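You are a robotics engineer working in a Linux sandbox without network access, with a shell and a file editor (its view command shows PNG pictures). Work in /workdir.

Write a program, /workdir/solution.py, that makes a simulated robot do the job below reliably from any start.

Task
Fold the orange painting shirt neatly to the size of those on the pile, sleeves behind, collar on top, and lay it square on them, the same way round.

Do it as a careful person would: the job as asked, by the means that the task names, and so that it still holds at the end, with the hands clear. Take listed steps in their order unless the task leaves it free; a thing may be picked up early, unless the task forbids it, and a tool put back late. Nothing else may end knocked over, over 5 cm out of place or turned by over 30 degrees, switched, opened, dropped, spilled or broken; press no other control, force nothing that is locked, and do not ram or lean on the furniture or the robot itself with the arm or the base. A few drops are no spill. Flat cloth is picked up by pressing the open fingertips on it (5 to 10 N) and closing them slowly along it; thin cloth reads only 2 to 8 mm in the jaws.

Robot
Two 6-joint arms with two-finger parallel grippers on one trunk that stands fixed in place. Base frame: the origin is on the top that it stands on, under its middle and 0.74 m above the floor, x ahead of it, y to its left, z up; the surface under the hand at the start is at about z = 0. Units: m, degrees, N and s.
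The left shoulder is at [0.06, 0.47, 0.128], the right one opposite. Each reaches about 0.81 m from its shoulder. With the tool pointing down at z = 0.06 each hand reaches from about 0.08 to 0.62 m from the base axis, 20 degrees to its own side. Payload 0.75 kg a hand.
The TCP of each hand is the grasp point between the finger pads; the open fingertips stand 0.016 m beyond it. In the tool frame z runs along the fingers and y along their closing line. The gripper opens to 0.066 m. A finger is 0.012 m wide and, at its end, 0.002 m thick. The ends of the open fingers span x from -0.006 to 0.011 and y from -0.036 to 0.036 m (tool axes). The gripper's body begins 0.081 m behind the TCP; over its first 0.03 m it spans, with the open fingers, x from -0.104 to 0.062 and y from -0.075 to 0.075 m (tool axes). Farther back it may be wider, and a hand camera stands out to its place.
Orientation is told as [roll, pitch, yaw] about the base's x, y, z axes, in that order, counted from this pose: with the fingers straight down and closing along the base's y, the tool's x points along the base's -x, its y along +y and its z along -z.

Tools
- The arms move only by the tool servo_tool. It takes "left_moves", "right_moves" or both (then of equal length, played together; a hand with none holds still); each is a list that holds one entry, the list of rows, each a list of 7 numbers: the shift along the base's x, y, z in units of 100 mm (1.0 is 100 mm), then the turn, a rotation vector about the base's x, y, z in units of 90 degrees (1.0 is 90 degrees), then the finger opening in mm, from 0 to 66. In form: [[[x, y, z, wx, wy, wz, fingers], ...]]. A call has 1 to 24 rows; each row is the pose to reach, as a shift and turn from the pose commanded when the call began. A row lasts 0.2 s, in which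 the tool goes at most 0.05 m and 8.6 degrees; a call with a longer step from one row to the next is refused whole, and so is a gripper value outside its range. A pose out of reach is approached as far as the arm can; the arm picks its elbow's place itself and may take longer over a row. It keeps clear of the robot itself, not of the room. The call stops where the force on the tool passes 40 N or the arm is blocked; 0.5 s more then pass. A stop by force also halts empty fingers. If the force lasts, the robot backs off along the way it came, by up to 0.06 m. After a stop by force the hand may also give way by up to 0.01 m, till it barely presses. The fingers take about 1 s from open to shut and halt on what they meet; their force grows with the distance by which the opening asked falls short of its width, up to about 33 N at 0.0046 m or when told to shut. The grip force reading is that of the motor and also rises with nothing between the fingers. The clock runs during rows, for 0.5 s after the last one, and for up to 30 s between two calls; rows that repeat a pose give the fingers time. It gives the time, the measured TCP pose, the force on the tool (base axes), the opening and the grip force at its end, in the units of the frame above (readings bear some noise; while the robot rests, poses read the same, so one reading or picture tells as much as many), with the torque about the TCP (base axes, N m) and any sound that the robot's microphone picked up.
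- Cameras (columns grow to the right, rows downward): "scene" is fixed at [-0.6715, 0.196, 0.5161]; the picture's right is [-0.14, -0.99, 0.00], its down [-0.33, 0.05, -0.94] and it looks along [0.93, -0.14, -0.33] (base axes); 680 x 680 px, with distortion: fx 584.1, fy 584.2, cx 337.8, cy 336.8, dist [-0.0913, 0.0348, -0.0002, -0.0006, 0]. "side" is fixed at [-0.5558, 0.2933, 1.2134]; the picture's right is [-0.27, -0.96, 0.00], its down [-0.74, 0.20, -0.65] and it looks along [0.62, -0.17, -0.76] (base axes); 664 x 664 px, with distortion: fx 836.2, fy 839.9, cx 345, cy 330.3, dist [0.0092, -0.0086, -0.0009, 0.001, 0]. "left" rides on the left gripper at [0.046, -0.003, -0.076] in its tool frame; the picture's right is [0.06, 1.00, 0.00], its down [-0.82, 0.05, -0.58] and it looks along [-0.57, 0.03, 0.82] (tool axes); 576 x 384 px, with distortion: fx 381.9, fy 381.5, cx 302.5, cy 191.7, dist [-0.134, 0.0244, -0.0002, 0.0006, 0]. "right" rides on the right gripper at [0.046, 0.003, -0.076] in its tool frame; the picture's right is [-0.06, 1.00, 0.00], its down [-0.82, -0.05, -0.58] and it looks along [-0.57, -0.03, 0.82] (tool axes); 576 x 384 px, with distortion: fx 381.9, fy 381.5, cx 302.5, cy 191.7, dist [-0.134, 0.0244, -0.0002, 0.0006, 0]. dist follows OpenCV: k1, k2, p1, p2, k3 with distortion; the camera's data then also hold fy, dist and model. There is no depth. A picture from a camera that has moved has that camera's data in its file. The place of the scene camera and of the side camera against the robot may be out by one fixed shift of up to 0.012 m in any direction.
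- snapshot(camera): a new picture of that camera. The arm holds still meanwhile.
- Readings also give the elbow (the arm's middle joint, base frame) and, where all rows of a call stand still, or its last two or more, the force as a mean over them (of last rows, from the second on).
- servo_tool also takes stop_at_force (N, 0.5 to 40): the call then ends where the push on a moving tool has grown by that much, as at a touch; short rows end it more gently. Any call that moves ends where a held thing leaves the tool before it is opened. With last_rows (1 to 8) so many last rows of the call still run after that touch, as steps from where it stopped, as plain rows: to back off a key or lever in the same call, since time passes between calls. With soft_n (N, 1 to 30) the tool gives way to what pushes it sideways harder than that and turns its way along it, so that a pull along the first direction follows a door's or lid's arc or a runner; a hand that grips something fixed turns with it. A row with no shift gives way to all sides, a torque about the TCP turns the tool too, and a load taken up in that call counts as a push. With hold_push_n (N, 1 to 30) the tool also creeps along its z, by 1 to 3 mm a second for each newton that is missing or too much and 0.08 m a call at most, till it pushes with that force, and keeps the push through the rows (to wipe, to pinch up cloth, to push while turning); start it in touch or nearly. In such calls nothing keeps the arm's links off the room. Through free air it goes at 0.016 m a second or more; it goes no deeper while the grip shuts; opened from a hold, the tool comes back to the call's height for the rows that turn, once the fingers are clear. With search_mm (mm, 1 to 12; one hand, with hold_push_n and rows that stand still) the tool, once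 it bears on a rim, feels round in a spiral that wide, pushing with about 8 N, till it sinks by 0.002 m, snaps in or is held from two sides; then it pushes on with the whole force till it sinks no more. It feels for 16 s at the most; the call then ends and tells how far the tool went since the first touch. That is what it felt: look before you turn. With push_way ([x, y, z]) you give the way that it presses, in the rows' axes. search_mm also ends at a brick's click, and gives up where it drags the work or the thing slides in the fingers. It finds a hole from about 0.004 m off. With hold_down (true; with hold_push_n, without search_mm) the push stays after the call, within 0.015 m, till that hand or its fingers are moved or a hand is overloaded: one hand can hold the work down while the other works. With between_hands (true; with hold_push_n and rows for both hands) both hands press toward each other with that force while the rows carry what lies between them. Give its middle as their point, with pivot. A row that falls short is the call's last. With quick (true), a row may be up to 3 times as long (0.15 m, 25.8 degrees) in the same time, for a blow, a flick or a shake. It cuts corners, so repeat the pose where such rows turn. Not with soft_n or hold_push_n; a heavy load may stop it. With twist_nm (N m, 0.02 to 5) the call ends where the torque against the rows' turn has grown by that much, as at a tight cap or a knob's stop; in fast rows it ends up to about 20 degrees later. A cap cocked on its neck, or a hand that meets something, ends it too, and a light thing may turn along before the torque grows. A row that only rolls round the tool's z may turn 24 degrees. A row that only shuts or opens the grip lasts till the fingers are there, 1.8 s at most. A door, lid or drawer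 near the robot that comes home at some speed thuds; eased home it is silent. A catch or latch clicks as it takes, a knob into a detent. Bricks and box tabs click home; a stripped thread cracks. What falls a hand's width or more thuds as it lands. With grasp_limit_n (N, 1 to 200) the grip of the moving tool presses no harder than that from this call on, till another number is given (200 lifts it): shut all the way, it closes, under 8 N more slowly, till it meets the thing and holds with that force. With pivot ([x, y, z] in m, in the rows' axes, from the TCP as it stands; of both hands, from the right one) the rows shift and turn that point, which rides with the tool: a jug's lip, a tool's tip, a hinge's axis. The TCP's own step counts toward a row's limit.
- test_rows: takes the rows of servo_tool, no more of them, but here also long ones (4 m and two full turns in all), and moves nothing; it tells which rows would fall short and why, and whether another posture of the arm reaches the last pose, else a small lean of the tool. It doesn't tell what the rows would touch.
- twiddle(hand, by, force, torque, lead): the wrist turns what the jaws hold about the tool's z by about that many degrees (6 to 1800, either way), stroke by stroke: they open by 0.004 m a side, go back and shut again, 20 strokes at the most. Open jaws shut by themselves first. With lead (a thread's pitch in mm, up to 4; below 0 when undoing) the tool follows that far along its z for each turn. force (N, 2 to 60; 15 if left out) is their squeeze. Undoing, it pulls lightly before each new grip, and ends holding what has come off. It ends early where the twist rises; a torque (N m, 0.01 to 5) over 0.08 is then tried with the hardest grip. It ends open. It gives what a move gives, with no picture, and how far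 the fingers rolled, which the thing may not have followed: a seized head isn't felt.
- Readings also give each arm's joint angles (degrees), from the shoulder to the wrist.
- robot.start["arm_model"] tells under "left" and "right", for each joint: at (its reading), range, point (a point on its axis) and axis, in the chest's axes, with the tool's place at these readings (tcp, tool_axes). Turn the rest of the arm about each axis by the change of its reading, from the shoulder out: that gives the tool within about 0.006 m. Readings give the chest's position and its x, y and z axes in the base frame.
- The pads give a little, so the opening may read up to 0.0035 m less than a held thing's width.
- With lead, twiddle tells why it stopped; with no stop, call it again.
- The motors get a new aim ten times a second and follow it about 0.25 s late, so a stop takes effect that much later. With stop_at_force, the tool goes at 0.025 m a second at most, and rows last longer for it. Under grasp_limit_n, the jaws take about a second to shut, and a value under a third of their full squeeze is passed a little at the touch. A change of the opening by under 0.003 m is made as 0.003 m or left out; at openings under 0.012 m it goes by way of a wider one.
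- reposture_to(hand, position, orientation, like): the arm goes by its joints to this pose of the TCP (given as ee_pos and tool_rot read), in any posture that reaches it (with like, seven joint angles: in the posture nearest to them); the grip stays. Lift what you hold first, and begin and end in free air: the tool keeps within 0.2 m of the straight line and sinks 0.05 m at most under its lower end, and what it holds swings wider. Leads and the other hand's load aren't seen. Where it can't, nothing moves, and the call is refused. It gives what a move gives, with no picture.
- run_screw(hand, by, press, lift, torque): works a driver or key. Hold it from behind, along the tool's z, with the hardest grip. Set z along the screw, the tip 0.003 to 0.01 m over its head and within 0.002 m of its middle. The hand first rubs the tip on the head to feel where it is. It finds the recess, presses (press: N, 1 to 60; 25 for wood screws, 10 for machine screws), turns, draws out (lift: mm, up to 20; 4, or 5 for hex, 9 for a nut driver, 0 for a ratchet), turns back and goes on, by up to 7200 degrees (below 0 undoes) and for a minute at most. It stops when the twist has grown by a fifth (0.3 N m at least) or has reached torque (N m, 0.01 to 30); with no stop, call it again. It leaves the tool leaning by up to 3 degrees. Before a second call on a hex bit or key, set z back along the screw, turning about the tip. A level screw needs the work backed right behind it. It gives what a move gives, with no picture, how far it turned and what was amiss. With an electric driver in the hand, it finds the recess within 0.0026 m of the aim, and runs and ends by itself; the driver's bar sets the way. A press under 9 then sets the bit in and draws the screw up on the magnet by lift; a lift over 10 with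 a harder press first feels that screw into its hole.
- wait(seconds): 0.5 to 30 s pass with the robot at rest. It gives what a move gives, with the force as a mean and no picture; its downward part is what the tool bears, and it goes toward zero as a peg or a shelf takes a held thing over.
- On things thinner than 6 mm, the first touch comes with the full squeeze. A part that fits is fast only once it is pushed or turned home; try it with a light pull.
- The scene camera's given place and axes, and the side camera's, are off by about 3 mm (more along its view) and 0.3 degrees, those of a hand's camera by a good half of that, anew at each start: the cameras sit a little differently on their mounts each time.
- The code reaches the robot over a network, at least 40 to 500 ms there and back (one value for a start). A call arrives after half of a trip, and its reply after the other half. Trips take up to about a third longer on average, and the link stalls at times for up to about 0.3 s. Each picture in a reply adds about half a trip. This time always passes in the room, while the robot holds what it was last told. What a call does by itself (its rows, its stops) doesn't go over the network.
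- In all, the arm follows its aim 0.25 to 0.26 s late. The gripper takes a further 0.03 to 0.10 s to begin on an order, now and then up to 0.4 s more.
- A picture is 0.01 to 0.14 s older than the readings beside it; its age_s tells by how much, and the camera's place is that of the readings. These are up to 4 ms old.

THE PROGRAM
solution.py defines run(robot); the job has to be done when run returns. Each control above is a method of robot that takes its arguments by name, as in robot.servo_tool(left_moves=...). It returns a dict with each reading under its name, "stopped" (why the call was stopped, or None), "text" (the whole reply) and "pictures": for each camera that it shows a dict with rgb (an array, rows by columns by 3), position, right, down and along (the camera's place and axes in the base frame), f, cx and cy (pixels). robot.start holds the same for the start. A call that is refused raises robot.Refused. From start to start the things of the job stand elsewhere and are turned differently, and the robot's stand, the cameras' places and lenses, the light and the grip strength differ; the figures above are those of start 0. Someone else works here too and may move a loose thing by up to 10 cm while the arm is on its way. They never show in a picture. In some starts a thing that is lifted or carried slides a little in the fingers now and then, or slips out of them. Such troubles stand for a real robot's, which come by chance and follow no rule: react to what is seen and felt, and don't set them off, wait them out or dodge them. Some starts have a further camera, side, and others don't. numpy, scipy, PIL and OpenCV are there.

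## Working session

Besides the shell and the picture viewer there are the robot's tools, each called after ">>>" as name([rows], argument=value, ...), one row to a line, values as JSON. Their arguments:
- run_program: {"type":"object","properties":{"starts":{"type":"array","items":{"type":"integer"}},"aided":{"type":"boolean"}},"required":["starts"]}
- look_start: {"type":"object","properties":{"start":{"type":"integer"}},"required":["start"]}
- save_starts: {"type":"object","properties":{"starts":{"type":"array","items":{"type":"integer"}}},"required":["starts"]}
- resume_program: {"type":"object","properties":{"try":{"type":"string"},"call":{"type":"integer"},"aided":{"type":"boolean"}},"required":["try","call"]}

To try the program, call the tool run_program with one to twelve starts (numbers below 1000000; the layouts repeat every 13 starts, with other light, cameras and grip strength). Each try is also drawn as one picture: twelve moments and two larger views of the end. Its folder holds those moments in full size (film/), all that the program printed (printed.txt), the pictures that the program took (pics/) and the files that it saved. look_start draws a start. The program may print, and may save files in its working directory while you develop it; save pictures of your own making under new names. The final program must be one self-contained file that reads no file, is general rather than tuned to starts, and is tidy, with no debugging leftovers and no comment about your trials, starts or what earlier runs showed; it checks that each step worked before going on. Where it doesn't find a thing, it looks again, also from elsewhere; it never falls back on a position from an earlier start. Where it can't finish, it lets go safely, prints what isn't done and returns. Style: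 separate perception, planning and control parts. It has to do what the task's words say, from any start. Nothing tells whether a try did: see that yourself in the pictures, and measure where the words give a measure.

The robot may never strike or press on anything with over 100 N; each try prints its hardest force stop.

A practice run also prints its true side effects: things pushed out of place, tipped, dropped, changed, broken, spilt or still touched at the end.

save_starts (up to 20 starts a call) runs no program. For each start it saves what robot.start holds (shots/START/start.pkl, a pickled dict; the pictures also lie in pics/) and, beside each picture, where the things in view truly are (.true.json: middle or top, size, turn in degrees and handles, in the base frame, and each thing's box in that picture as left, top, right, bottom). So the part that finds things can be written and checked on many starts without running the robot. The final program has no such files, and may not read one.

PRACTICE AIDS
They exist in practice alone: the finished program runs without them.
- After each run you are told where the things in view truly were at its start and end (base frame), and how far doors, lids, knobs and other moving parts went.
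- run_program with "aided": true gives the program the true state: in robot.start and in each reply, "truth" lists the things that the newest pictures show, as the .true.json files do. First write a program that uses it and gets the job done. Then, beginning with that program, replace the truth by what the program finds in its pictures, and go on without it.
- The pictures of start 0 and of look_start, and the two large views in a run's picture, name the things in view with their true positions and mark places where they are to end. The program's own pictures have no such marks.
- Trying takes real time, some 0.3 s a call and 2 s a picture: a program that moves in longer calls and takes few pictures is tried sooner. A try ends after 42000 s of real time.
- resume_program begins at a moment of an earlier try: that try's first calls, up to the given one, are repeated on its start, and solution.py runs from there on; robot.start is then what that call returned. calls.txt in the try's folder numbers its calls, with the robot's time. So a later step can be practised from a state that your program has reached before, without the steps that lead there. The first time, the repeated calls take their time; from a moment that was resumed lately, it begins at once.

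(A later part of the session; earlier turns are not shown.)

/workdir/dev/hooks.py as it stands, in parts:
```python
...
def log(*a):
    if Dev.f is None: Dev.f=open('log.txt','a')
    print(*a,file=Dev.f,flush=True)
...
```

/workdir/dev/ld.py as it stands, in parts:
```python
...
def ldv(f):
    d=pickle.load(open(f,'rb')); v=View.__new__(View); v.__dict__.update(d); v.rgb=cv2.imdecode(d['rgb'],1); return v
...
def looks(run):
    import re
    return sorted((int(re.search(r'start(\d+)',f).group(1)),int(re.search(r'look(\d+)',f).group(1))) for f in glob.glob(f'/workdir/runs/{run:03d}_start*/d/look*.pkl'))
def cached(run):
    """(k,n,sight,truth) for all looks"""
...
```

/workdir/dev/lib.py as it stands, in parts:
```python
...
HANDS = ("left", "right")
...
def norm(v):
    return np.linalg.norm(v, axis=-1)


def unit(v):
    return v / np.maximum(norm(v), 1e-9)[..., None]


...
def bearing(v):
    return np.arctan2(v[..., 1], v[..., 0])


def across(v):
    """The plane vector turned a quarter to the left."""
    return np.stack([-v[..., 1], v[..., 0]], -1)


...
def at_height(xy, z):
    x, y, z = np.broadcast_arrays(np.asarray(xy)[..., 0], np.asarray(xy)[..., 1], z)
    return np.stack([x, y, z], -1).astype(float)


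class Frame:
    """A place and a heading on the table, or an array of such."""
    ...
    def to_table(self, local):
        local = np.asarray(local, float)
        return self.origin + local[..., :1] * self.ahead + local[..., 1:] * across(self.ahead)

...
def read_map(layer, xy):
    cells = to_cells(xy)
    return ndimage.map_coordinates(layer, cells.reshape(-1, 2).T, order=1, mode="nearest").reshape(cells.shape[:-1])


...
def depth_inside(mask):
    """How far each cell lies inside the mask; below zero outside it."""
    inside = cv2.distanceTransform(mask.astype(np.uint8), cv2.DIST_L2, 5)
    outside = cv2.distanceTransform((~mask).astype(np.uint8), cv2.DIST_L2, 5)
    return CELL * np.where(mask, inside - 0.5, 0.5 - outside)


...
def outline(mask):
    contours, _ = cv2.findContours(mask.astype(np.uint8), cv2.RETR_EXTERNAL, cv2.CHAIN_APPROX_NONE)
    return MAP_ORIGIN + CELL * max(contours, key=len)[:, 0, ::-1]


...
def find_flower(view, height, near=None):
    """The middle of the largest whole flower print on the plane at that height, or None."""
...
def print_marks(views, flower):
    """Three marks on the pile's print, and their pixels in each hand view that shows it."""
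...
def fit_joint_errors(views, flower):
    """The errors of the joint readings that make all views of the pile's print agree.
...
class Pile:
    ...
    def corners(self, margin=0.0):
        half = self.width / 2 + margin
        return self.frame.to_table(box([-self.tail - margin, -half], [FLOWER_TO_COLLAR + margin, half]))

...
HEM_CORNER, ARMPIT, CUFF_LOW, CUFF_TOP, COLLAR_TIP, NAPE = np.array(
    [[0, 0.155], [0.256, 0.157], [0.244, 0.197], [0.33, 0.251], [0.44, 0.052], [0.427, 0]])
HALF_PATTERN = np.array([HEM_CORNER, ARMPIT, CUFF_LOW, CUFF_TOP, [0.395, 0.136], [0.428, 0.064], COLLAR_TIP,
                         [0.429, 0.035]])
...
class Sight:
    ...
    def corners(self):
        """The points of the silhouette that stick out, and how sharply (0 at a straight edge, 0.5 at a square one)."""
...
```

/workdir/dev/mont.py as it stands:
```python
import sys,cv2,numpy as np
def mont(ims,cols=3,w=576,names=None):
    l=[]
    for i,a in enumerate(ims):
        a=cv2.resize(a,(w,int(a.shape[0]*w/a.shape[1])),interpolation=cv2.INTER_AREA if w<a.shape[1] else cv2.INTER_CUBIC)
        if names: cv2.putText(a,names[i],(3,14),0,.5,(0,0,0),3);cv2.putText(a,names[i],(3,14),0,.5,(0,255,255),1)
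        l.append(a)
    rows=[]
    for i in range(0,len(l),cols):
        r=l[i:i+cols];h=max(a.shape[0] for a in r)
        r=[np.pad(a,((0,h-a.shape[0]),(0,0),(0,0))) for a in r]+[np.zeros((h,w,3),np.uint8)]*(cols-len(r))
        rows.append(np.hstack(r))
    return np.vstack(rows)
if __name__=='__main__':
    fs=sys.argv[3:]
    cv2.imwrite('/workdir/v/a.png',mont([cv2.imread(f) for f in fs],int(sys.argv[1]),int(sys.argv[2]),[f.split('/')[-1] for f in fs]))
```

View /workdir/v/a.png

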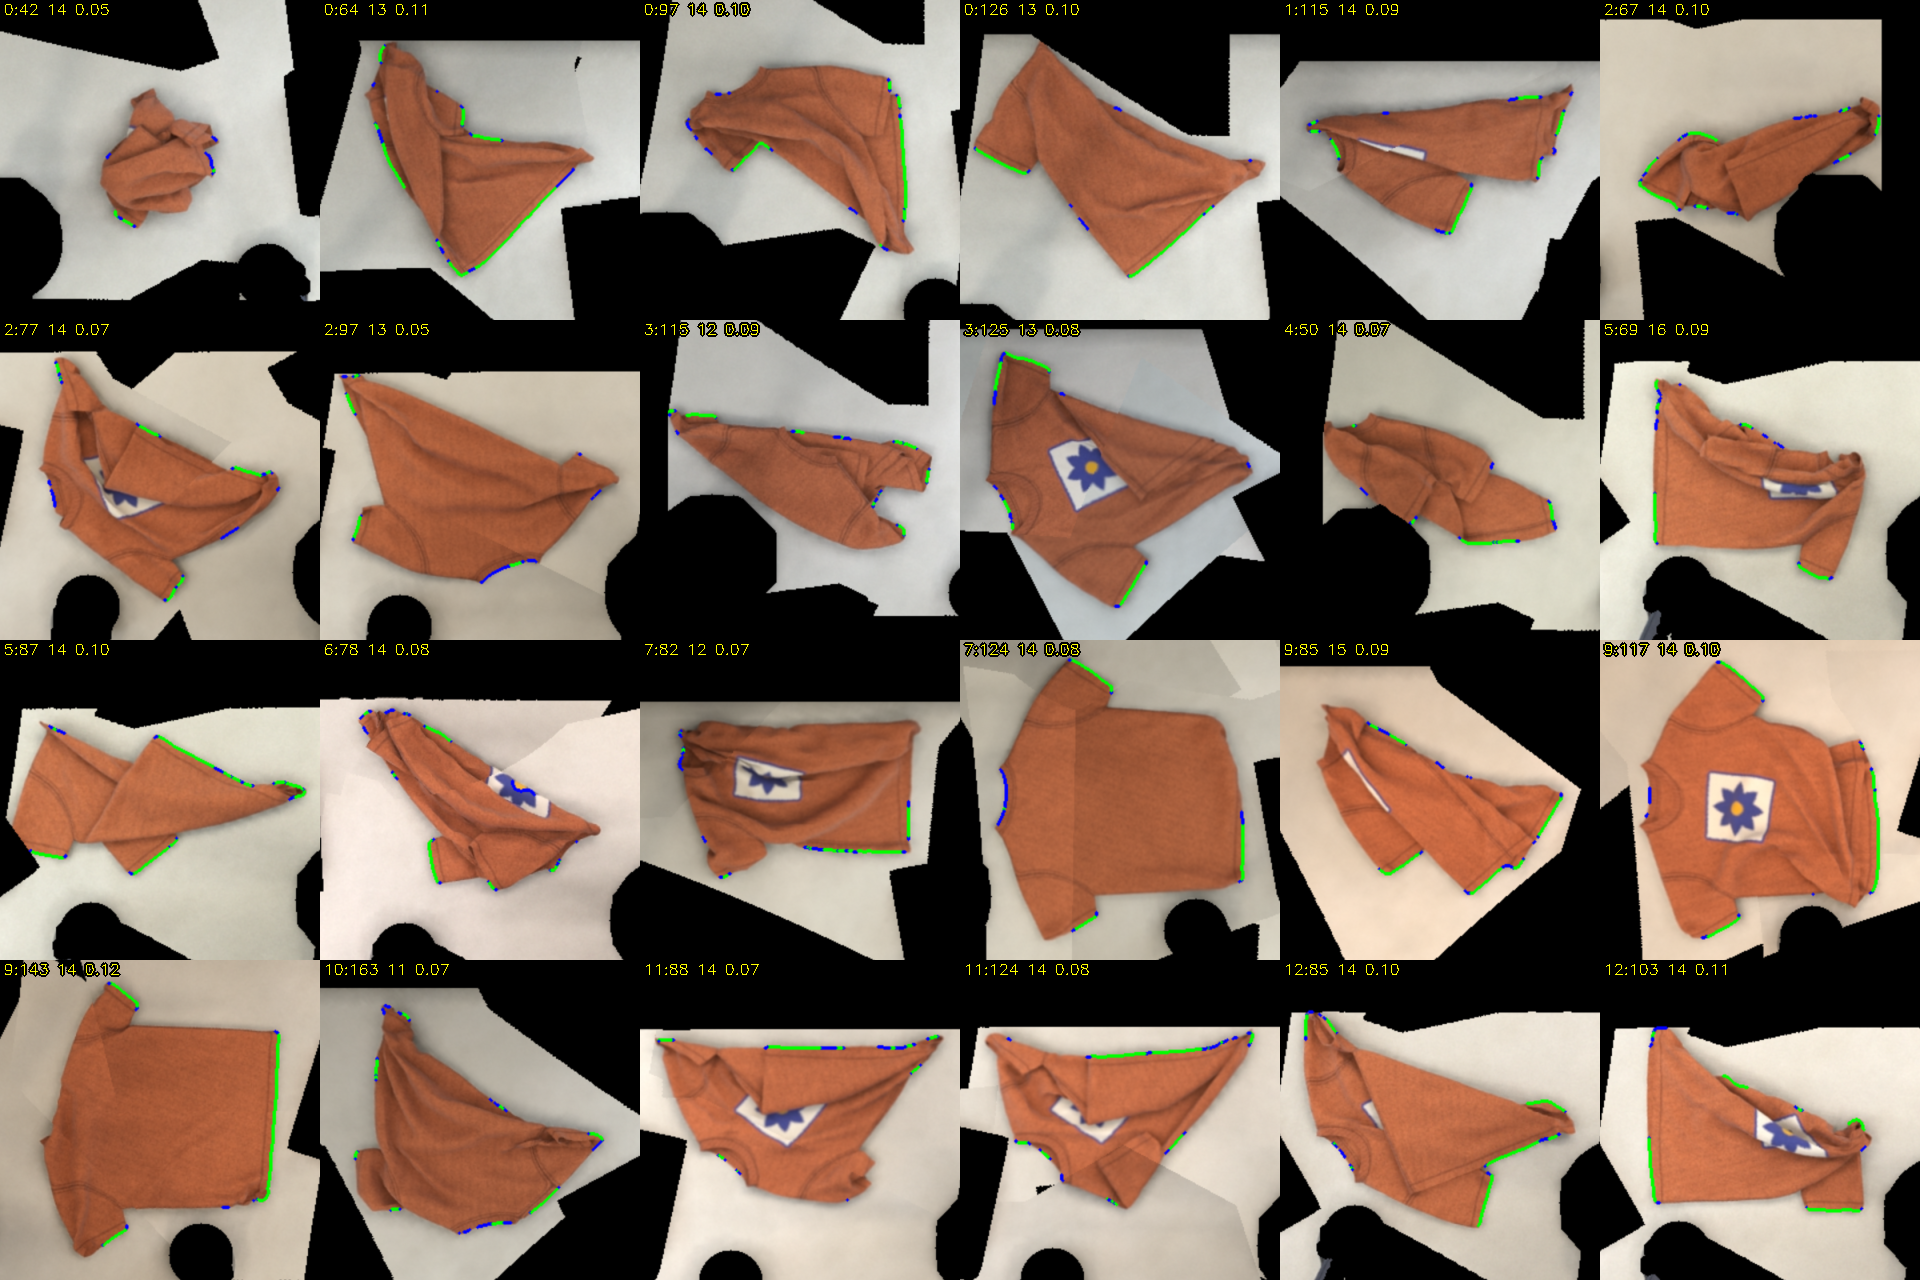

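```bash
cd /workdir && cat > /tmp/a.py <<'E'
from ld import *
def stitch(s):
    rim=outline(s.cloth); rim=ndimage.gaussian_filter1d(rim,2,axis=0,mode='wrap')
    tang=unit(ndimage.gaussian_filter1d(rim,3,axis=0,order=1,mode='wrap')); inward=across(tang)
    if read_map(s.cloth.astype(float),rim+.01*inward).mean()<.5: inward=-inward; print('flip')
    shade=np.log(s.rgb[...,0].astype(np.float32)+5)
    d=np.arange(.006,.0225,.001)
    p=read_map(shade,rim[:,None]+d[:,None]*inward[:,None])
    p=ndimage.gaussian_filter1d(p,3,axis=0,mode='wrap')
    r=(np.minimum(p[:,:-8],p[:,8:])-p[:,4:-4])
    return rim,np.clip((r.max(1)-.02)/.05,0,1)
def line(P,step=.012): return np.concatenate([np.linspace(a,b,int(np.ceil(norm(b-a)/step)),endpoint=False) for a,b in zip(P,P[1:])])
SEAM=line(HALF_PATTERN[:2]); CUFF=line(HALF_PATTERN[1:4]); TOP=line(HALF_PATTERN[3:7])
rows=[]
for k,n,s,t in cached(7):
    rim,st=stitch(s); D=depth_inside(s.cloth); C,sh=s.corners(); T=np.array(t['own_corners'])[:,:2]
    idx=[np.argmin(norm(rim-c)) for c in C]
    for i,j in itertools.permutations(range(len(C)),2):
        d=norm(C[j]-C[i])
        if not .24<d<.39: continue
        for sg in (1,-1):
            F=[1,sg]; a0=bearing(C[j]-C[i])-bearing((CUFF_TOP-HEM_CORNER)*F)
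            sw=np.radians(np.arange(-30,31,5))
            def miss(P,anchor,at,cap=.03): return np.minimum(np.abs(read_map(D,Frame(at,(a0+sw)[:,None]).to_table((P-anchor)*F))),cap).mean(1)
            m1=miss(SEAM[:int(len(SEAM)*min(1,(d-.088)/.256))],HEM_CORNER,C[i]); m2=miss(CUFF,CUFF_TOP,C[j]); m3=miss(TOP,CUFF_TOP,C[j])
            a=np.argmin(m1+.01*np.abs(sw)); b=np.argmin(m2+m3+.02*np.abs(sw))
            cs=st[(idx[j]+sg*np.arange(3,33))%len(rim)].mean(); ts=st[(idx[j]-sg*np.arange(5,50))%len(rim)].mean()
            hs=st[(idx[i]+sg*np.arange(3,40))%len(rim)].mean(); ss=st[(idx[i]-sg*np.arange(5,90))%len(rim)].mean()
            eh=norm(T[:2]-C[i]); ec=norm(T[[3,2]]-C[j]); e=np.maximum(eh,ec*.8).min()
            rows.append((k,n,e,d,m1[a],m2[b],m3[b],sw[a]*sg,sw[b]*sg,cs,ts,hs,ss,sh[i],sh[j],sg,*C[i],*C[j]))
np.save('/tmp/rows.npy',rows)
E
dev/py /tmp/a.py | uniq -c; cat > /tmp/b.py <<'E'
import numpy as np
np.set_printoptions(precision=2,suppress=True,linewidth=200)
R=np.load('/tmp/rows.npy'); print(len(R))
k,n,e,d,m1,m2,m3,a,b,cs,ts,hs,ss,shi,shj=R.T[:15]
sc=1e3*(m1+m2+m3+.01*np.abs(a)+.02*np.abs(b)+.15*np.abs(d-.335))+10*(1-cs)+6*ts+6*ss+20*np.maximum(.4-shi,0)
for key in sorted(set(zip(k,n))):
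    I=np.nonzero((k==key[0])&(n==key[1]))[0]; i=I[np.argmin(sc[I])]; g=I[e[I]<.05]; gi=g[np.argmin(sc[g])] if len(g) else None
    if sc[i]<42 or gi is not None and sc[gi]<55: print(int(key[0]),int(key[1]),'OK ' if e[i]<.05 else 'BAD',round(sc[i]),round(e[i]*1e3),round(d[i]*1e3),(R[i,4:7]*1e3).round(),np.degrees(R[i,7:9]),R[i,9:15],'' if gi in(None,i) else round(sc[gi]))
E
python3 /tmp/b.py
```

```text
3684
0 64 BAD 37 109 309 [4. 8. 4.] [ 15. -20.] [0.92 0.4  0.   0.8  0.55 0.36] 66
0 80 BAD 50 323 327 [ 6.  9. 27.] [0. 0.] [0.95 0.29 0.29 0.09 0.22 0.33] 55
0 97 BAD 48 250 344 [ 6. 20. 19.] [5. 0.] [0.99 0.2  0.34 0.1  0.47 0.33] 53
0 106 BAD 48 247 342 [ 6. 20. 18.] [5. 0.] [0.86 0.13 0.34 0.11 0.53 0.36] 53
0 118 BAD 47 249 340 [ 5. 20. 19.] [5. 0.] [0.92 0.16 0.32 0.04 0.54 0.35] 51
0 126 OK  15 10 354 [3. 2. 4.] [ 5. -5.] [1.   0.   1.   0.13 0.37 0.33] 
0 137 OK  17 11 335 [4. 4. 4.] [ 0. -5.] [0.83 0.   0.   0.18 0.44 0.42] 
0 148 OK  17 26 337 [4. 3. 6.] [ 5. -5.] [1.   0.   0.31 0.05 0.34 0.33] 
1 79 OK  35 13 333 [ 4. 16.  5.] [-15.   0.] [0.77 0.02 0.45 0.7  0.53 0.37] 
1 96 OK  34 12 337 [ 5. 15.  6.] [-15.   0.] [1.   0.1  0.11 0.67 0.48 0.28] 
1 115 OK  23 14 331 [3. 5. 6.] [-25.   0.] [1.   0.14 0.35 0.51 0.59 0.33] 
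1 135 OK  20 13 335 [3. 3. 6.] [-25.   0.] [1.   0.08 0.17 0.47 0.63 0.36] 
2 59 OK  45 13 345 [ 6. 19.  6.] [-25.  -0.] [0.61 0.   0.01 0.73 0.56 0.34] 
2 77 OK  45 34 294 [14. 11.  4.] [15. -5.] [0.65 0.   0.87 0.12 0.32 0.38] 
2 97 OK  34 23 289 [ 2. 10.  5.] [-0. 15.] [0.65 0.   0.11 0.21 0.51 0.34] 
2 106 OK  27 22 306 [ 3. 10.  8.] [-0. -0.] [0.87 0.01 0.88 0.   0.54 0.29] 
2 116 OK  49 33 359 [ 3.  6. 21.] [10. -5.] [0.01 0.03 0.15 0.24 0.57 0.29] 
2 126 OK  32 11 348 [ 2.  7. 14.] [-20.   0.] [1.   0.   0.29 0.54 0.62 0.32] 
3 69 OK  55 18 252 [ 3. 14. 11.] [-30.  15.] [0.86 0.   0.12 0.38 0.53 0.29] 
3 107 OK  47 48 260 [ 4. 10. 13.] [ 5. -0.] [0.56 0.2  0.35 0.05 0.27 0.32] 
3 125 OK  18 12 330 [4. 5. 5.] [5. 0.] [1.   0.01 0.05 0.   0.3  0.31] 
4 79 BAD 39 120 312 [ 5. 12.  6.] [ 15. -15.] [0.99 0.   0.11 0.85 0.68 0.38] 68
4 90 BAD 37 121 308 [ 2. 13.  5.] [ 20. -15.] [0.94 0.   0.04 0.83 0.58 0.38] 67
4 100 BAD 37 126 307 [ 4. 11.  5.] [ 15. -15.] [0.95 0.   0.02 0.82 0.68 0.39] 68
4 109 BAD 39 126 304 [ 4. 16.  3.] [ 15. -10.] [1.   0.   0.11 0.81 0.65 0.39] 67
4 119 BAD 36 125 302 [ 3. 13.  3.] [ 15. -10.] [0.95 0.   0.03 0.82 0.68 0.41] 67
4 128 BAD 34 127 302 [ 3. 12.  3.] [ 15. -10.] [1.   0.   0.04 0.83 0.67 0.42] 67
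4 138 BAD 35 128 303 [ 3. 13.  2.] [ 15. -10.] [0.99 0.   0.07 0.81 0.69 0.41] 67
5 69 OK  28 29 312 [ 4. 10.  5.] [10. -5.] [0.93 0.   1.   0.   0.34 0.3 ] 
5 87 OK  34 9 335 [ 3.  5. 21.] [10. -5.] [0.99 0.01 0.51 0.1  0.56 0.33] 
5 96 OK  36 9 335 [ 5.  6. 21.] [10. -5.] [0.99 0.02 0.53 0.14 0.54 0.34] 
5 104 OK  25 15 313 [5. 8. 5.] [ 0. 10.] [1.   0.   0.22 0.07 0.6  0.37] 
5 129 BAD 42 75 293 [ 4. 11. 14.] [-10.   0.] [0.9  0.04 0.   0.4  0.32 0.64] 53
5 142 BAD 39 81 294 [ 4. 10. 12.] [-10.   0.] [0.75 0.02 0.03 0.1  0.34 0.62] 51
6 59 BAD 35 97 308 [4. 9. 4.] [ 20. -20.] [1.   0.   0.73 0.6  0.38 0.39] 62
6 78 OK  30 19 318 [ 4. 11.  7.] [10.  5.] [1.   0.13 0.33 0.11 0.33 0.34] 
6 96 OK  39 42 300 [ 2. 17.  5.] [10. -0.] [1.   0.14 0.15 0.53 0.19 0.37] 
6 114 OK  35 10 341 [6. 7. 5.] [ 5. -5.] [0.   0.02 0.24 0.01 0.25 0.41] 
6 124 OK  25 17 343 [5. 6. 4.] [-30.   0.] [0.99 0.   0.02 0.32 0.47 0.35] 
7 63 BAD 38 145 308 [ 3. 11.  5.] [ 20. -15.] [0.96 0.02 0.01 0.73 0.56 0.36] 
7 82 OK  29 12 333 [4. 5. 4.] [5. 0.] [0.17 0.06 0.74 0.89 0.41 0.3 ] 
7 93 OK  14 11 342 [4. 4. 4.] [-0. -0.] [1.   0.   0.92 0.   0.38 0.35] 
7 101 BAD 43 95 303 [ 3.  6. 13.] [30.  5.] [0.23 0.06 0.61 0.07 0.37 0.66] 49
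7 111 OK  24 7 352 [5. 7. 5.] [10.  0.] [0.82 0.   0.9  0.06 0.38 0.32] 
7 124 OK  30 8 360 [6. 5. 2.] [ 5. -5.] [0.3  0.   0.99 0.01 0.29 0.31] 
9 85 OK  35 16 336 [ 5. 16.  5.] [-20.   0.] [0.9  0.06 0.06 0.74 0.4  0.3 ] 
9 106 OK  29 44 278 [2. 6. 5.] [-10.  10.] [1.   0.01 0.36 0.03 0.32 0.31] 
9 117 OK  28 35 280 [7. 3. 6.] [-0. -5.] [1.   0.   0.5  0.   0.34 0.31] 
9 130 OK  18 9 325 [4. 4. 8.] [-0. -0.] [1.   0.01 1.   0.   0.35 0.32] 
9 143 OK  24 19 309 [3. 9. 6.] [ 5. -0.] [0.92 0.01 1.   0.   0.37 0.41] 
10 137 OK  42 14 330 [ 5. 16.  6.] [-15.   0.] [0.34 0.   0.02 0.95 0.53 0.26] 
10 163 OK  41 22 331 [ 3. 17.  6.] [15. -0.] [0.05 0.17 0.28 0.22 0.56 0.11] 
10 172 OK  41 22 331 [ 3. 17.  6.] [15. -0.] [0.05 0.17 0.16 0.19 0.51 0.1 ] 
11 69 BAD 34 150 311 [ 4. 10.  3.] [ 20. -15.] [0.93 0.   0.12 0.73 0.51 0.42] 
11 88 OK  53 16 287 [ 2. 12. 15.] [ 5. 15.] [0.   0.03 0.52 0.06 0.59 0.3 ] 
11 106 OK  28 30 328 [ 1. 12. 12.] [10. -0.] [0.94 0.   0.94 0.   0.38 0.29] 
12 103 OK  28 11 358 [3. 4. 9.] [ 10. -15.] [1.   0.   1.   0.01 0.35 0.37] 
12 121 BAD 41 161 260 [5. 4. 3.] [ 20. -15.] [0.57 0.   0.42 0.1  0.24 0.48] 55
12 131 BAD 45 60 332 [ 3.  5. 19.] [  5. -10.] [0.   0.   0.   0.36 0.6  0.43] 47
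12 141 OK  28 16 327 [ 4.  8. 11.] [10.  5.] [1.   0.01 1.   0.08 0.37 0.29] 
```

```bash
cd /workdir && grep -E '^#[0-9]+ view|LETGO' runs/007_start10/log.txt | awk '{print $1,$3}' | head -62 | tr '\n' ' '; cat > /tmp/a.py <<'E'
from ld import *
import lib
for k in [0,1,2,3,4,5,6,7,9,10,11,12]:
    fs=sorted(glob.glob(f'/workdir/runs/007_start{k}/d/v*.pkl')); no=[int(os.path.basename(f)[1:4]) for f in fs]
    first=min(n for kk,n in looks(7) if kk==k)
    pairs=[i for i in range(2,len(no)-1) if no[i+1]==no[i]+1 and no[i]<first]
    for g in range(0,len(pairs),8):
        P=pairs[g:g+8]; V=[ldv(fs[j]) for i in P for j in (i,i+1)]; v0=ldv(fs[P[0]-1])
        fl=at_height(find_flower(v0,.036),.036)
        seen=[find_flower(v,.036,fl[:2]) is not None for v in V]
        e,f2,ag=fit_joint_errors(V,fl); _,sg=print_marks(V,f2); sg=[v for v,_ in sg]
        print(k,no[P[0]],[''.join('A' if v in ag else 's' if v in sg else 'f' if s else '.' for v,s in zip(V[h::2],seen[h::2])) for h in (0,1)],f2.round(4),[np.degrees(e[h][:6]).round(1) for h in HANDS])
        if k==10 and g==0: cv2.imwrite('/workdir/v/a.png',mont([v.rgb[...,::-1].copy() for v in V[::2]],4,400))
E
dev/py /tmp/a.py
```

```text
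#1 left #2 right #4 left #6 right #8 left #9 right #11 left #12 right #14 left #15 right #17 left #18 right #20 left #21 right #23 left #24 right #26 left #27 right #29 left #30 right #32 left #34 right #36 left #37 right #39 left #40 right #42 left #43 right #45 left #46 right #48 left #49 right #51 left #52 right #54 left #55 right #57 left #58 right #60 left #62 right #64 left #65 right #67 left #68 right #70 left #71 right #73 left #74 right #76 left #77 right #79 left #80 right #82 left #83 right #85 left #86 right #88 left #90 right #92 left #94 right #96 right #98 left 0 8 ['AAAAAAAA', 'AAAAAAAA'] [ 0.1759 -0.1633  0.0349] [array([ 1.1, -0.1,  0.2, -4. , -0.3,  1.7]), array([-0.9,  0.1,  0.1,  2.2, -0.4,  2.7])]
1 8 ['ssAAAAAA', 'AAAAAAAA'] [ 0.065  -0.2534  0.0358] [array([-0.9,  0.9, -0.7,  1.3,  3.7,  0.9]), array([ 0.7, -0.1,  0.1, -0.7,  0.6,  1.5])]
2 6 ['AAAAAAAA', 'AAsAAAAA'] [0.2736 0.2352 0.0371] [array([-0.2, -0.2, -0.1, -1.1,  1.4,  3.5]), array([ 0.8,  0.4, -0.2, -0.3, -2.4,  5. ])]
3 8 ['AAAAAAAA', 'AAAAAAAA'] [ 0.2312 -0.3291  0.0361] [array([-1.2, -0.3,  0.2,  3.7, -0.7, -0.5]), array([-0.3, -0.3,  0.4,  0.1, -1.1,  1. ])]
4 8 ['AAAAAAAA', 'AAAAAAAA'] [ 0.2207 -0.212   0.0362] [array([ 0.1, -0.3,  0. ,  0.7, -0.6,  2.4]), array([-0.3,  0. , -0.2, -0.5,  0.6,  0.5])]
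5 6 ['AAAAAAAA', 'AAAAAAAA'] [0.2045 0.29   0.0363] [array([-0.1, -0. ,  0. , -1.5,  1.2,  2. ]), array([ 0.4, -0.1, -0.1, -0.8,  0.5,  1.6])]
6 6 ['AAAAAsAA', 'AAAAAAAA'] [0.2918 0.2631 0.0336] [array([ 2.1,  1.4, -1.7, -3.7, -0.5, -0.7]), array([ 0. ,  0.2,  0.4, -1.7, -0.8,  5.1])]
7 8 ['AAAAAAAA', 'AAAAAAAA'] [ 0.1288 -0.246   0.0354] [array([-0.4, -0.3,  0.4,  0.5, -0.8, -3. ]), array([-0.4,  0.3,  0.1,  0.7, -0.9,  1.9])]
9 8 ['A.A.AAAA', 'AAAAAAAA'] [ 0.2108 -0.2755  0.0355] [array([-0. , -0.4, -0.1,  1.3,  0.4, -3.6]), array([-1.2, -0.1, -0.3,  1.3,  2.3, -0.6])]
10 8 ['fAAAAAss', 'AAAAAAAA'] [ 0.1521 -0.2816  0.0372] [array([-1.7,  0.5, -1.3,  3.7,  3.7,  2.1]), array([ 0.5, -0.2,  0.1,  0.1, -0.5,  0.5])]
10 36 ['AsAsAAAs', 'AAAAAAAA'] [ 0.1539 -0.2829  0.0371] [array([-2.2, -0.1, -1. ,  4. ,  3.9,  1.9]), array([-0.1, -0. ,  0. ,  0.1, -0.4,  0.1])]
10 64 ['AAAAAA.s', 'AAAAAAAA'] [ 0.154  -0.282   0.0364] [array([-1.8,  0.4, -1.2,  3.8,  3.7,  2. ]), array([-0. ,  0. , -0. ,  0.1, -0.5,  0.5])]
11 6 ['AAAAAAAA', 'AAAAAAAA'] [0.2137 0.1963 0.037 ] [array([ 0.5, -0.3,  0.2, -1.9,  1.8,  1.4]), array([ 0.9,  0.1, -0.1, -0.9, -0.5,  1.3])]
12 6 ['AAAAAAAA', 'AAAfAAAA'] [0.1579 0.252  0.0357] [array([-0.8, -0.2,  0.2,  0.8,  0.7,  1. ]), array([-0.6, -0.4,  0.5,  1.8, -0.5, -4.1])]
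```

View /workdir/v/a.png

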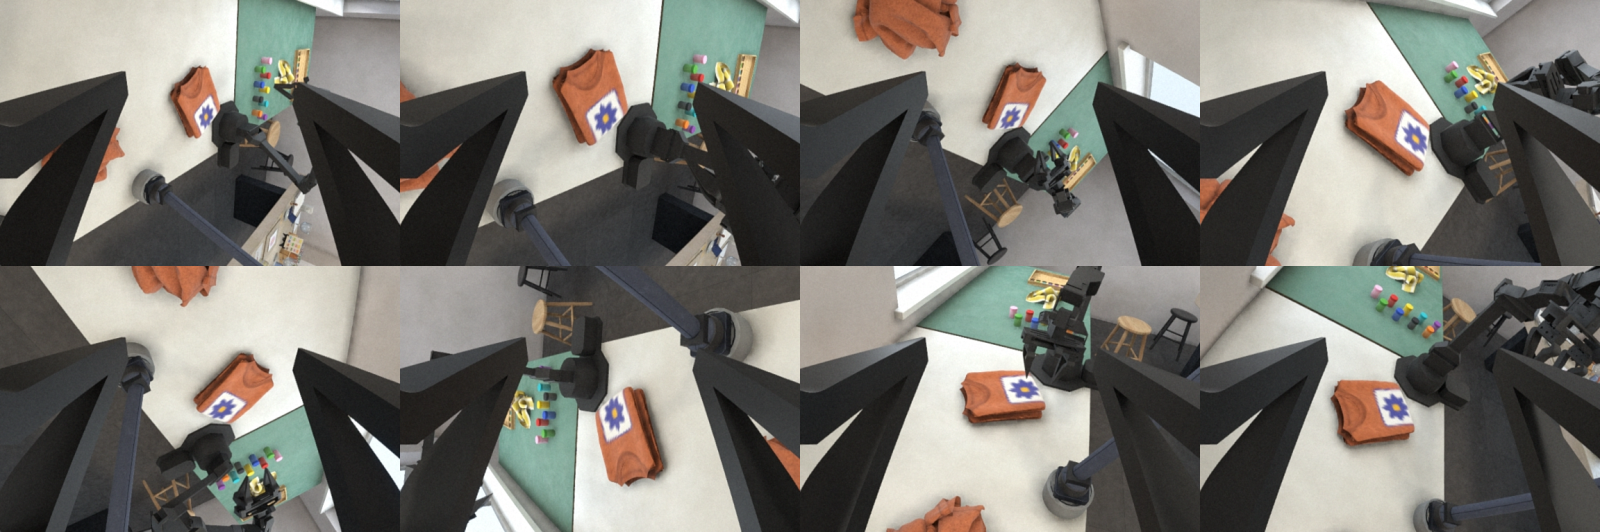

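```bash
cd /workdir && ls && wc -l src/*.py dev/*.py && cat src/00_geometry.py src/10_seeing.py
```

```text
__pycache__
dev
pics
runs
shots
solution.py
src
start0
v
   201 src/00_geometry.py
   174 src/10_seeing.py
   123 src/12_bench.py
   185 src/14_shirt.py
   232 src/20_reach.py
   228 src/25_moves.py
   161 src/30_control.py
   126 src/40_job.py
    73 dev/base0.py
    48 dev/cal1.py
    34 dev/cal2.py
    50 dev/e1.py
    76 dev/fake.py
    22 dev/geo.py
   110 dev/hooks.py
    34 dev/ld.py
  1540 dev/lib.py
    16 dev/mont.py
    39 dev/sag.py
     8 dev/seq.py
    49 dev/x1.py
    57 dev/x2.py
    34 dev/x_common.py
  3620 total
"""Spread out a crumpled T-shirt, fold it like those on the pile and lay it on them."""
import copy
import itertools

import cv2
import numpy as np
from scipy import ndimage
from scipy.optimize import least_squares
from scipy.spatial import cKDTree
from scipy.spatial.transform import Rotation

# ======================================================================================
# Geometry: the arms and the cameras (metres and radians, base frame)
# ======================================================================================

HANDS = ("left", "right")
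OTHER = {"left": "right", "right": "left"}
SIDE = {"left": 1.0, "right": -1.0}
SHOULDER = {hand: np.array([0.06, 0.47 * SIDE[hand], 0.1279]) for hand in HANDS}
UPPER_ARM, FOREARM, TOOL_LENGTH = 0.30594, 0.3, 0.1998
ELBOW_CRANK = np.radians(11.31)
# The wrist is kept bent one way, so that no path crosses its singular, straight posture.
JOINT_MIN = np.radians([-60, -98, 22, -160, 12, -167])
JOINT_MAX = np.radians([150, 67, 168, 160, 121, 167])
TOOL_DOWN = np.diag([-1.0, 1.0, -1.0])
FINGERTIP = 0.016
MAST_FOOT, ARM_FOOT = 0.052, 0.108
# Balls (x, y, z, radius in the tool frame) that cover the gripper.
GRIPPER_BALLS = np.array([
    [0, 0, -0.01, 0.015], [0, 0, -0.05, 0.03], [0, 0.055, -0.097, 0.028], [0, -0.055, -0.097, 0.028],
    [-0.078, 0, -0.11, 0.038], [0.044, 0, -0.088, 0.022], [0, 0, -0.14, 0.042], [0, 0, -0.2, 0.042]])
BALL_RADII = np.r_[GRIPPER_BALLS[:, 3], 0.035, 0.035, 0.035, 0.05]
UP = np.array([0.0, 0.0, 1.0])


class Trouble(Exception):
    """A step could not be done."""


def norm(v):
    return np.linalg.norm(v, axis=-1)


def unit(v):
    return v / np.maximum(norm(v), 1e-9)[..., None]


def heading(angle):
    return np.stack([np.cos(angle), np.sin(angle)], -1)


def bearing(v):
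    return np.arctan2(v[..., 1], v[..., 0])


def across(v):
    """The plane vector turned a quarter to the left."""
    return np.stack([-v[..., 1], v[..., 0]], -1)


def wrap(angle, period=2 * np.pi):
    return (angle + period / 2) % period - period / 2


def at_height(xy, z):
    x, y, z = np.broadcast_arrays(np.asarray(xy)[..., 0], np.asarray(xy)[..., 1], z)
    return np.stack([x, y, z], -1).astype(float)


class Frame:
    """A place and a heading on the table, or an array of such."""

    def __init__(self, origin, angle):
        self.origin, self.angle = np.asarray(origin, float), np.asarray(angle, float)
        self.ahead = heading(self.angle)

    def to_table(self, local):
        local = np.asarray(local, float)
        return self.origin + local[..., :1] * self.ahead + local[..., 1:] * across(self.ahead)

    def to_local(self, xy):
        x, y = np.moveaxis(xy - self.origin, -1, 0)
        cos, sin = np.moveaxis(self.ahead, -1, 0)
        return np.stack([x * cos + y * sin, y * cos - x * sin], -1)

    def beyond(self, xy):
        """How far points lie ahead of the line that runs across the heading."""
        return self.to_local(xy)[..., 0]

    def mirror(self, xy):
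        return xy - 2 * self.beyond(xy)[..., None] * self.ahead


def turn(axis, angle):
    """Rotation matrices about a coordinate axis (0, 1 or 2)."""
    angle = np.asarray(angle, float)
    i, j = (axis + 1) % 3, (axis + 2) % 3
    matrix = np.zeros(angle.shape + (3, 3))
    matrix[..., axis, axis] = 1
    matrix[..., i, i] = matrix[..., j, j] = np.cos(angle)
    matrix[..., j, i] = np.sin(angle)
    matrix[..., i, j] = -np.sin(angle)
    return matrix


def turn_between(start, end):
    return Rotation.from_matrix(end @ np.swapaxes(start, -1, -2)).as_rotvec()


def arm_chain(hand, q):
    """Elbow, TCP and tool axes at the joint angles q."""
    sense = -SIDE[hand]
    swing = turn(2, sense * q[..., 0])
    elbow = SHOULDER[hand] + UPPER_ARM * (swing @ turn(1, q[..., 1] + ELBOW_CRANK))[..., 2]
    forearm = swing @ turn(1, q[..., 1] + q[..., 2])
    axes = forearm @ turn(2, sense * q[..., 3]) @ turn(1, q[..., 4]) @ turn(2, sense * q[..., 5])
    return elbow, elbow + FOREARM * forearm[..., 2] + TOOL_LENGTH * axes[..., 2], axes


def tool_pose(hand, q):
    return arm_chain(hand, q)[1:]


def joints_for(hand, tcp, axes):
    """Joint angles for tool poses, and whether the arm can take them."""
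    sense = -SIDE[hand]
    wrist = tcp - TOOL_LENGTH * axes[..., 2] - SHOULDER[hand]
    span = np.maximum(norm(wrist), 1e-3)
    bend = np.arccos(np.clip((span ** 2 - UPPER_ARM ** 2 - FOREARM ** 2) / (2 * UPPER_ARM * FOREARM), -1, 1))
    rise = np.arccos(np.clip((span ** 2 + UPPER_ARM ** 2 - FOREARM ** 2) / (2 * UPPER_ARM * span), -1, 1))
    upper = np.arctan2(norm(wrist[..., :2]), wrist[..., 2]) - rise
    swing = bearing(wrist)
    rest = np.swapaxes(turn(2, swing) @ turn(1, upper + bend), -1, -2) @ axes
    q = np.stack([sense * swing, upper - ELBOW_CRANK, bend + ELBOW_CRANK,
                  sense * np.arctan2(rest[..., 1, 2], rest[..., 0, 2]),
                  np.arccos(np.clip(rest[..., 2, 2], -1, 1)),
                  sense * np.arctan2(rest[..., 2, 1], -rest[..., 2, 0])], -1)
    return q, np.all((q > JOINT_MIN) & (q < JOINT_MAX), -1)


def tool_axes(yaw, lean):
    """Fingers that close level, across the heading yaw, and point down, tilted toward it by lean."""
    return turn(2, yaw) @ turn(1, np.pi - np.asarray(lean))


def arm_balls(hand, q):
    """Centres of the balls that cover the gripper and the forearm."""
    elbow, tcp, axes = arm_chain(hand, q)
    gripper = tcp[..., None, :] + GRIPPER_BALLS[:, :3] @ np.swapaxes(axes, -1, -2)
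    wrist = gripper[..., -1:, :]
    forearm = wrist + (elbow[..., None, :] - wrist) * np.array([0.22, 0.45, 0.7, 1.0])[:, None]
    return np.concatenate([gripper, forearm], -2)


def gap_between_arms(left_q, right_q):
    left, right = arm_balls("left", left_q), arm_balls("right", right_q)
    gaps = norm(left[..., :, None, :] - right[..., None, :, :]) - BALL_RADII[:, None] - BALL_RADII
    return gaps.min((-1, -2))


class View:
    """A picture with the place and the lens of its camera."""

    def __init__(self, picture):
        self.rgb = np.ascontiguousarray(picture["rgb"], np.uint8)
        self.position = np.asarray(picture["position"], float)
        self.axes = np.column_stack([picture["right"], picture["down"], picture["along"]])
        self.focal = np.array([picture["f"], picture.get("fy", picture["f"])])
        self.centre = np.array([picture["cx"], picture["cy"]])
        self.distortion = np.asarray(picture.get("dist", np.zeros(5)), float)
        self.hand = self.joints = self.mount = None

    def ride_on(self, hand, joints):
        """Tie the camera to a hand whose joints read so."""
        tcp, axes = tool_pose(hand, joints)
        self.hand, self.joints = hand, joints
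        self.mount = axes.T @ (self.position - tcp), axes.T @ self.axes

    def correct(self, errors):
        """Move the camera to where it is with these errors of six joints and of its mount's turn."""
        tcp, axes = tool_pose(self.hand, self.joints + errors[:6])
        self.position = tcp + axes @ self.mount[0]
        self.axes = axes @ cv2.Rodrigues(errors[6:9].copy())[0] @ self.mount[1]

    def project(self, points):
        local = (points - self.position) @ self.axes
        depth = np.maximum(local[..., 2], 1e-3)
        x, y = local[..., 0] / depth, local[..., 1] / depth
        k1, k2, p1, p2, k3 = self.distortion
        r2 = x * x + y * y
        gain = 1 + r2 * (k1 + r2 * (k2 + r2 * k3))
        bent = np.stack([x * gain + 2 * p1 * x * y + p2 * (r2 + 2 * x * x),
                         y * gain + 2 * p2 * x * y + p1 * (r2 + 2 * y * y)], -1)
        return np.where((r2 < 1.6)[..., None], bent * self.focal + self.centre, -1e4)

    def sample(self, points, image=None):
        """The picture (or an image of its size) at a grid of points; black where they are out of view."""
        pixels = self.project(points).astype(np.float32)
        return cv2.remap(self.rgb if image is None else image, pixels, None, cv2.INTER_LINEAR)


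# ======================================================================================
# Perception: colours, the map of the table and the calibration of the arms
# ======================================================================================

CELL = 0.002
MAP_ORIGIN = np.array([-0.26, -0.66])
MAP_SHAPE = (490, 660)
MAP_XY = MAP_ORIGIN + CELL * np.stack(np.indices(MAP_SHAPE), -1)


def to_cells(xy):
    return (np.asarray(xy)[..., :2] - MAP_ORIGIN) / CELL


def read_map(layer, xy):
    cells = to_cells(xy)
    return ndimage.map_coordinates(layer, cells.reshape(-1, 2).T, order=1, mode="nearest").reshape(cells.shape[:-1])


def polygon_mask(polygon):
    mask = np.zeros(MAP_SHAPE, np.uint8)
    cv2.fillPoly(mask, [np.rint(to_cells(polygon)[:, ::-1] * 8).astype(np.int32)], 1, shift=3)
    return mask > 0


def depth_inside(mask):
    """How far each cell lies inside the mask; below zero outside it."""
    inside = cv2.distanceTransform(mask.astype(np.uint8), cv2.DIST_L2, 5)
    outside = cv2.distanceTransform((~mask).astype(np.uint8), cv2.DIST_L2, 5)
    return CELL * np.where(mask, inside - 0.5, 0.5 - outside)


def disc(radius):
    return cv2.getStructuringElement(cv2.MORPH_ELLIPSE, (2 * radius + 1, 2 * radius + 1))


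def morph(mask, operation, radius):
    return cv2.morphologyEx(mask.astype(np.uint8), operation, disc(radius)) > 0


def blobs(mask, least):
    """The connected parts of a mask that have at least so many cells, the largest first."""
    _, labels, stats, _ = cv2.connectedComponentsWithStats(mask.astype(np.uint8))
    sizes = stats[1:, cv2.CC_STAT_AREA]
    return [labels == i + 1 for i in np.argsort(-sizes) if sizes[i] >= least]


def outline(mask):
    contours, _ = cv2.findContours(mask.astype(np.uint8), cv2.RETR_EXTERNAL, cv2.CHAIN_APPROX_NONE)
    return MAP_ORIGIN + CELL * max(contours, key=len)[:, 0, ::-1]


def hull(points):
    """The convex hull, counter-clockwise."""
    return cv2.convexHull(np.float32(points))[:, 0].astype(float)


def box(low, high):
    return np.array([[low[0], low[1]], [high[0], low[1]], [high[0], high[1]], [low[0], high[1]]])


def lattice(low, high, step):
    return np.stack(np.meshgrid(*[np.arange(a, b + step / 2, step) for a, b in zip(low, high)], indexing="ij"), -1)


def around(polygon, step):
    """Points all round a polygon, at most step apart."""
    return np.concatenate([np.linspace(a, b, int(np.ceil(norm(b - a) / step)), endpoint=False)
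                           for a, b in zip(polygon, np.roll(polygon, -1, 0))])


def is_orange(rgb):
    hue, saturation, value = cv2.split(cv2.cvtColor(rgb, cv2.COLOR_RGB2HSV))
    return ((hue < 14) | (hue > 176)) & (saturation > 88) & (value > 42)


def is_blue(rgb):
    red, green, blue = cv2.split(rgb.astype(np.float32))
    return (blue > 1.36 * green + 6) & (blue > 1.15 * red) & (blue > 70)


def clear_of_fingers(view):
    """Where the picture is not covered by the open fingers of its own hand (255), with a rim of zeros."""
    mask = np.zeros(view.rgb.shape[:2], np.uint8)
    mask[3:-3, 3:-3] = 255
    if view.hand:
        for finger in ([(0, 124), (184, 85), (190, 130), (92, 384), (0, 384)],
                       [(576, 145), (428, 100), (417, 144), (494, 384), (576, 384)]):
            corners = np.array(finger)
            if view.hand == "right":
                corners[:, 0] = 606 - corners[:, 0]
                corners[corners[:, 0] == 30] += (-30, 9)
            cv2.fillPoly(mask, [corners.astype(np.int32)], 0)
    return mask


def find_flower(view, height, near=None):
    """The middle of the largest whole flower print on the plane at that height, or None."""
    rgb = view.sample(at_height(MAP_XY, height))
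    for petals in blobs(is_blue(rgb), 300):
        heart = ndimage.binary_fill_holes(petals) & ~petals
        warmth = np.clip(rgb[..., 0].astype(float) - rgb[..., 2], 0, None)[heart]
        if petals.sum() > 3500 or (warmth > 40).sum() < 12:
            continue
        middle = np.average(MAP_XY[heart], axis=0, weights=warmth)
        if norm(middle - MAP_XY[petals].mean(0)) < 0.012 and (near is None or norm(middle - near) < 0.16):
            return middle
    return None


def print_marks(views, flower):
    """Three marks on the pile's print, and their pixels in each hand view that shows it."""
    half, step = 85, 0.001
    offsets = step * (np.stack(np.indices((2 * half + 1, 2 * half + 1))[::-1], -1) - half)
    patches = []
    for view in views:
        middle = find_flower(view, flower[2], flower[:2])
        if middle is not None:
            points = at_height(middle + offsets, flower[2])
            shade = cv2.GaussianBlur(np.log(view.sample(points)[..., 1].astype(np.float32) + 5), (0, 0), 1.5)
            clear = (view.sample(points, clear_of_fingers(view)) == 255).astype(np.uint8)
            patches.append((unit(view.position - flower)[2] + clear[30:-30, 30:-30].mean(), view, middle, shade, clear))
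    marks = np.array([[0, 0], [45, 0], [0, 45]])
    sightings = []
    if patches:
        template = max(patches, key=lambda patch: patch[0])[3][half - 44:half + 45, half - 44:half + 45].copy()
    for _, view, middle, shade, clear in patches:
        warp = np.float32([[1, 0, half - 44], [0, 1, half - 44]])
        try:
            match, warp = cv2.findTransformECC(template, shade, warp, cv2.MOTION_AFFINE, (3, 60, 1e-5), clear, 3)
        except cv2.error:
            continue
        if match > 0.9:
            found = (marks + 44) @ warp[:, :2].T + warp[:, 2] - half
            sightings.append((view, view.project(at_height(middle + step * found, flower[2]))))
    return at_height(step * marks, 0), sightings


def fit_joint_errors(views, flower):
    """The errors of the joint readings that make all views of the pile's print agree.

    Gives the errors by hand, the print's place, and the views that agree with it.
    """
    spread = np.radians([1.0, 0.8, 0.6, 2.5, 2.0, 3.0, 0.15, 0.15, 0.15])
    values = np.zeros(27)

    def errors_of(values):
        return {"left": values[:9] * spread, "right": values[9:18] * spread}

    def misses(values):
        errors, shifts = errors_of(values), values[18:].reshape(3, 3)
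        points = flower + 0.05 * shifts[0] + marks + 0.004 * shifts * [[0], [1], [1]]
        for view, _ in sightings:
            view.correct(errors[view.hand])
        return np.array([view.project(points) - pixels for view, pixels in sightings])

    def residuals(values):
        miss = misses(values)
        return np.r_[miss[:, 0].ravel() / 0.6, (miss[:, 1:] - miss[:, :1]).ravel() / 0.5, values]

    for _ in range(2):
        marks, sightings = print_marks(views, flower)
        if len(sightings) < 4:
            return errors_of(values), flower, []
        values[18:] = 0
        values = least_squares(residuals, values, max_nfev=6).x
        values = least_squares(residuals, values, loss="cauchy", f_scale=3, max_nfev=25).x
        agreeing = [view for (view, _), miss in zip(sightings, misses(values)) if norm(miss[0]) < 2.5]
        flower = flower + 0.05 * values[18:21]
        for view in views:
            view.correct(errors_of(values)[view.hand])
    return errors_of(values), flower, agreeing
```

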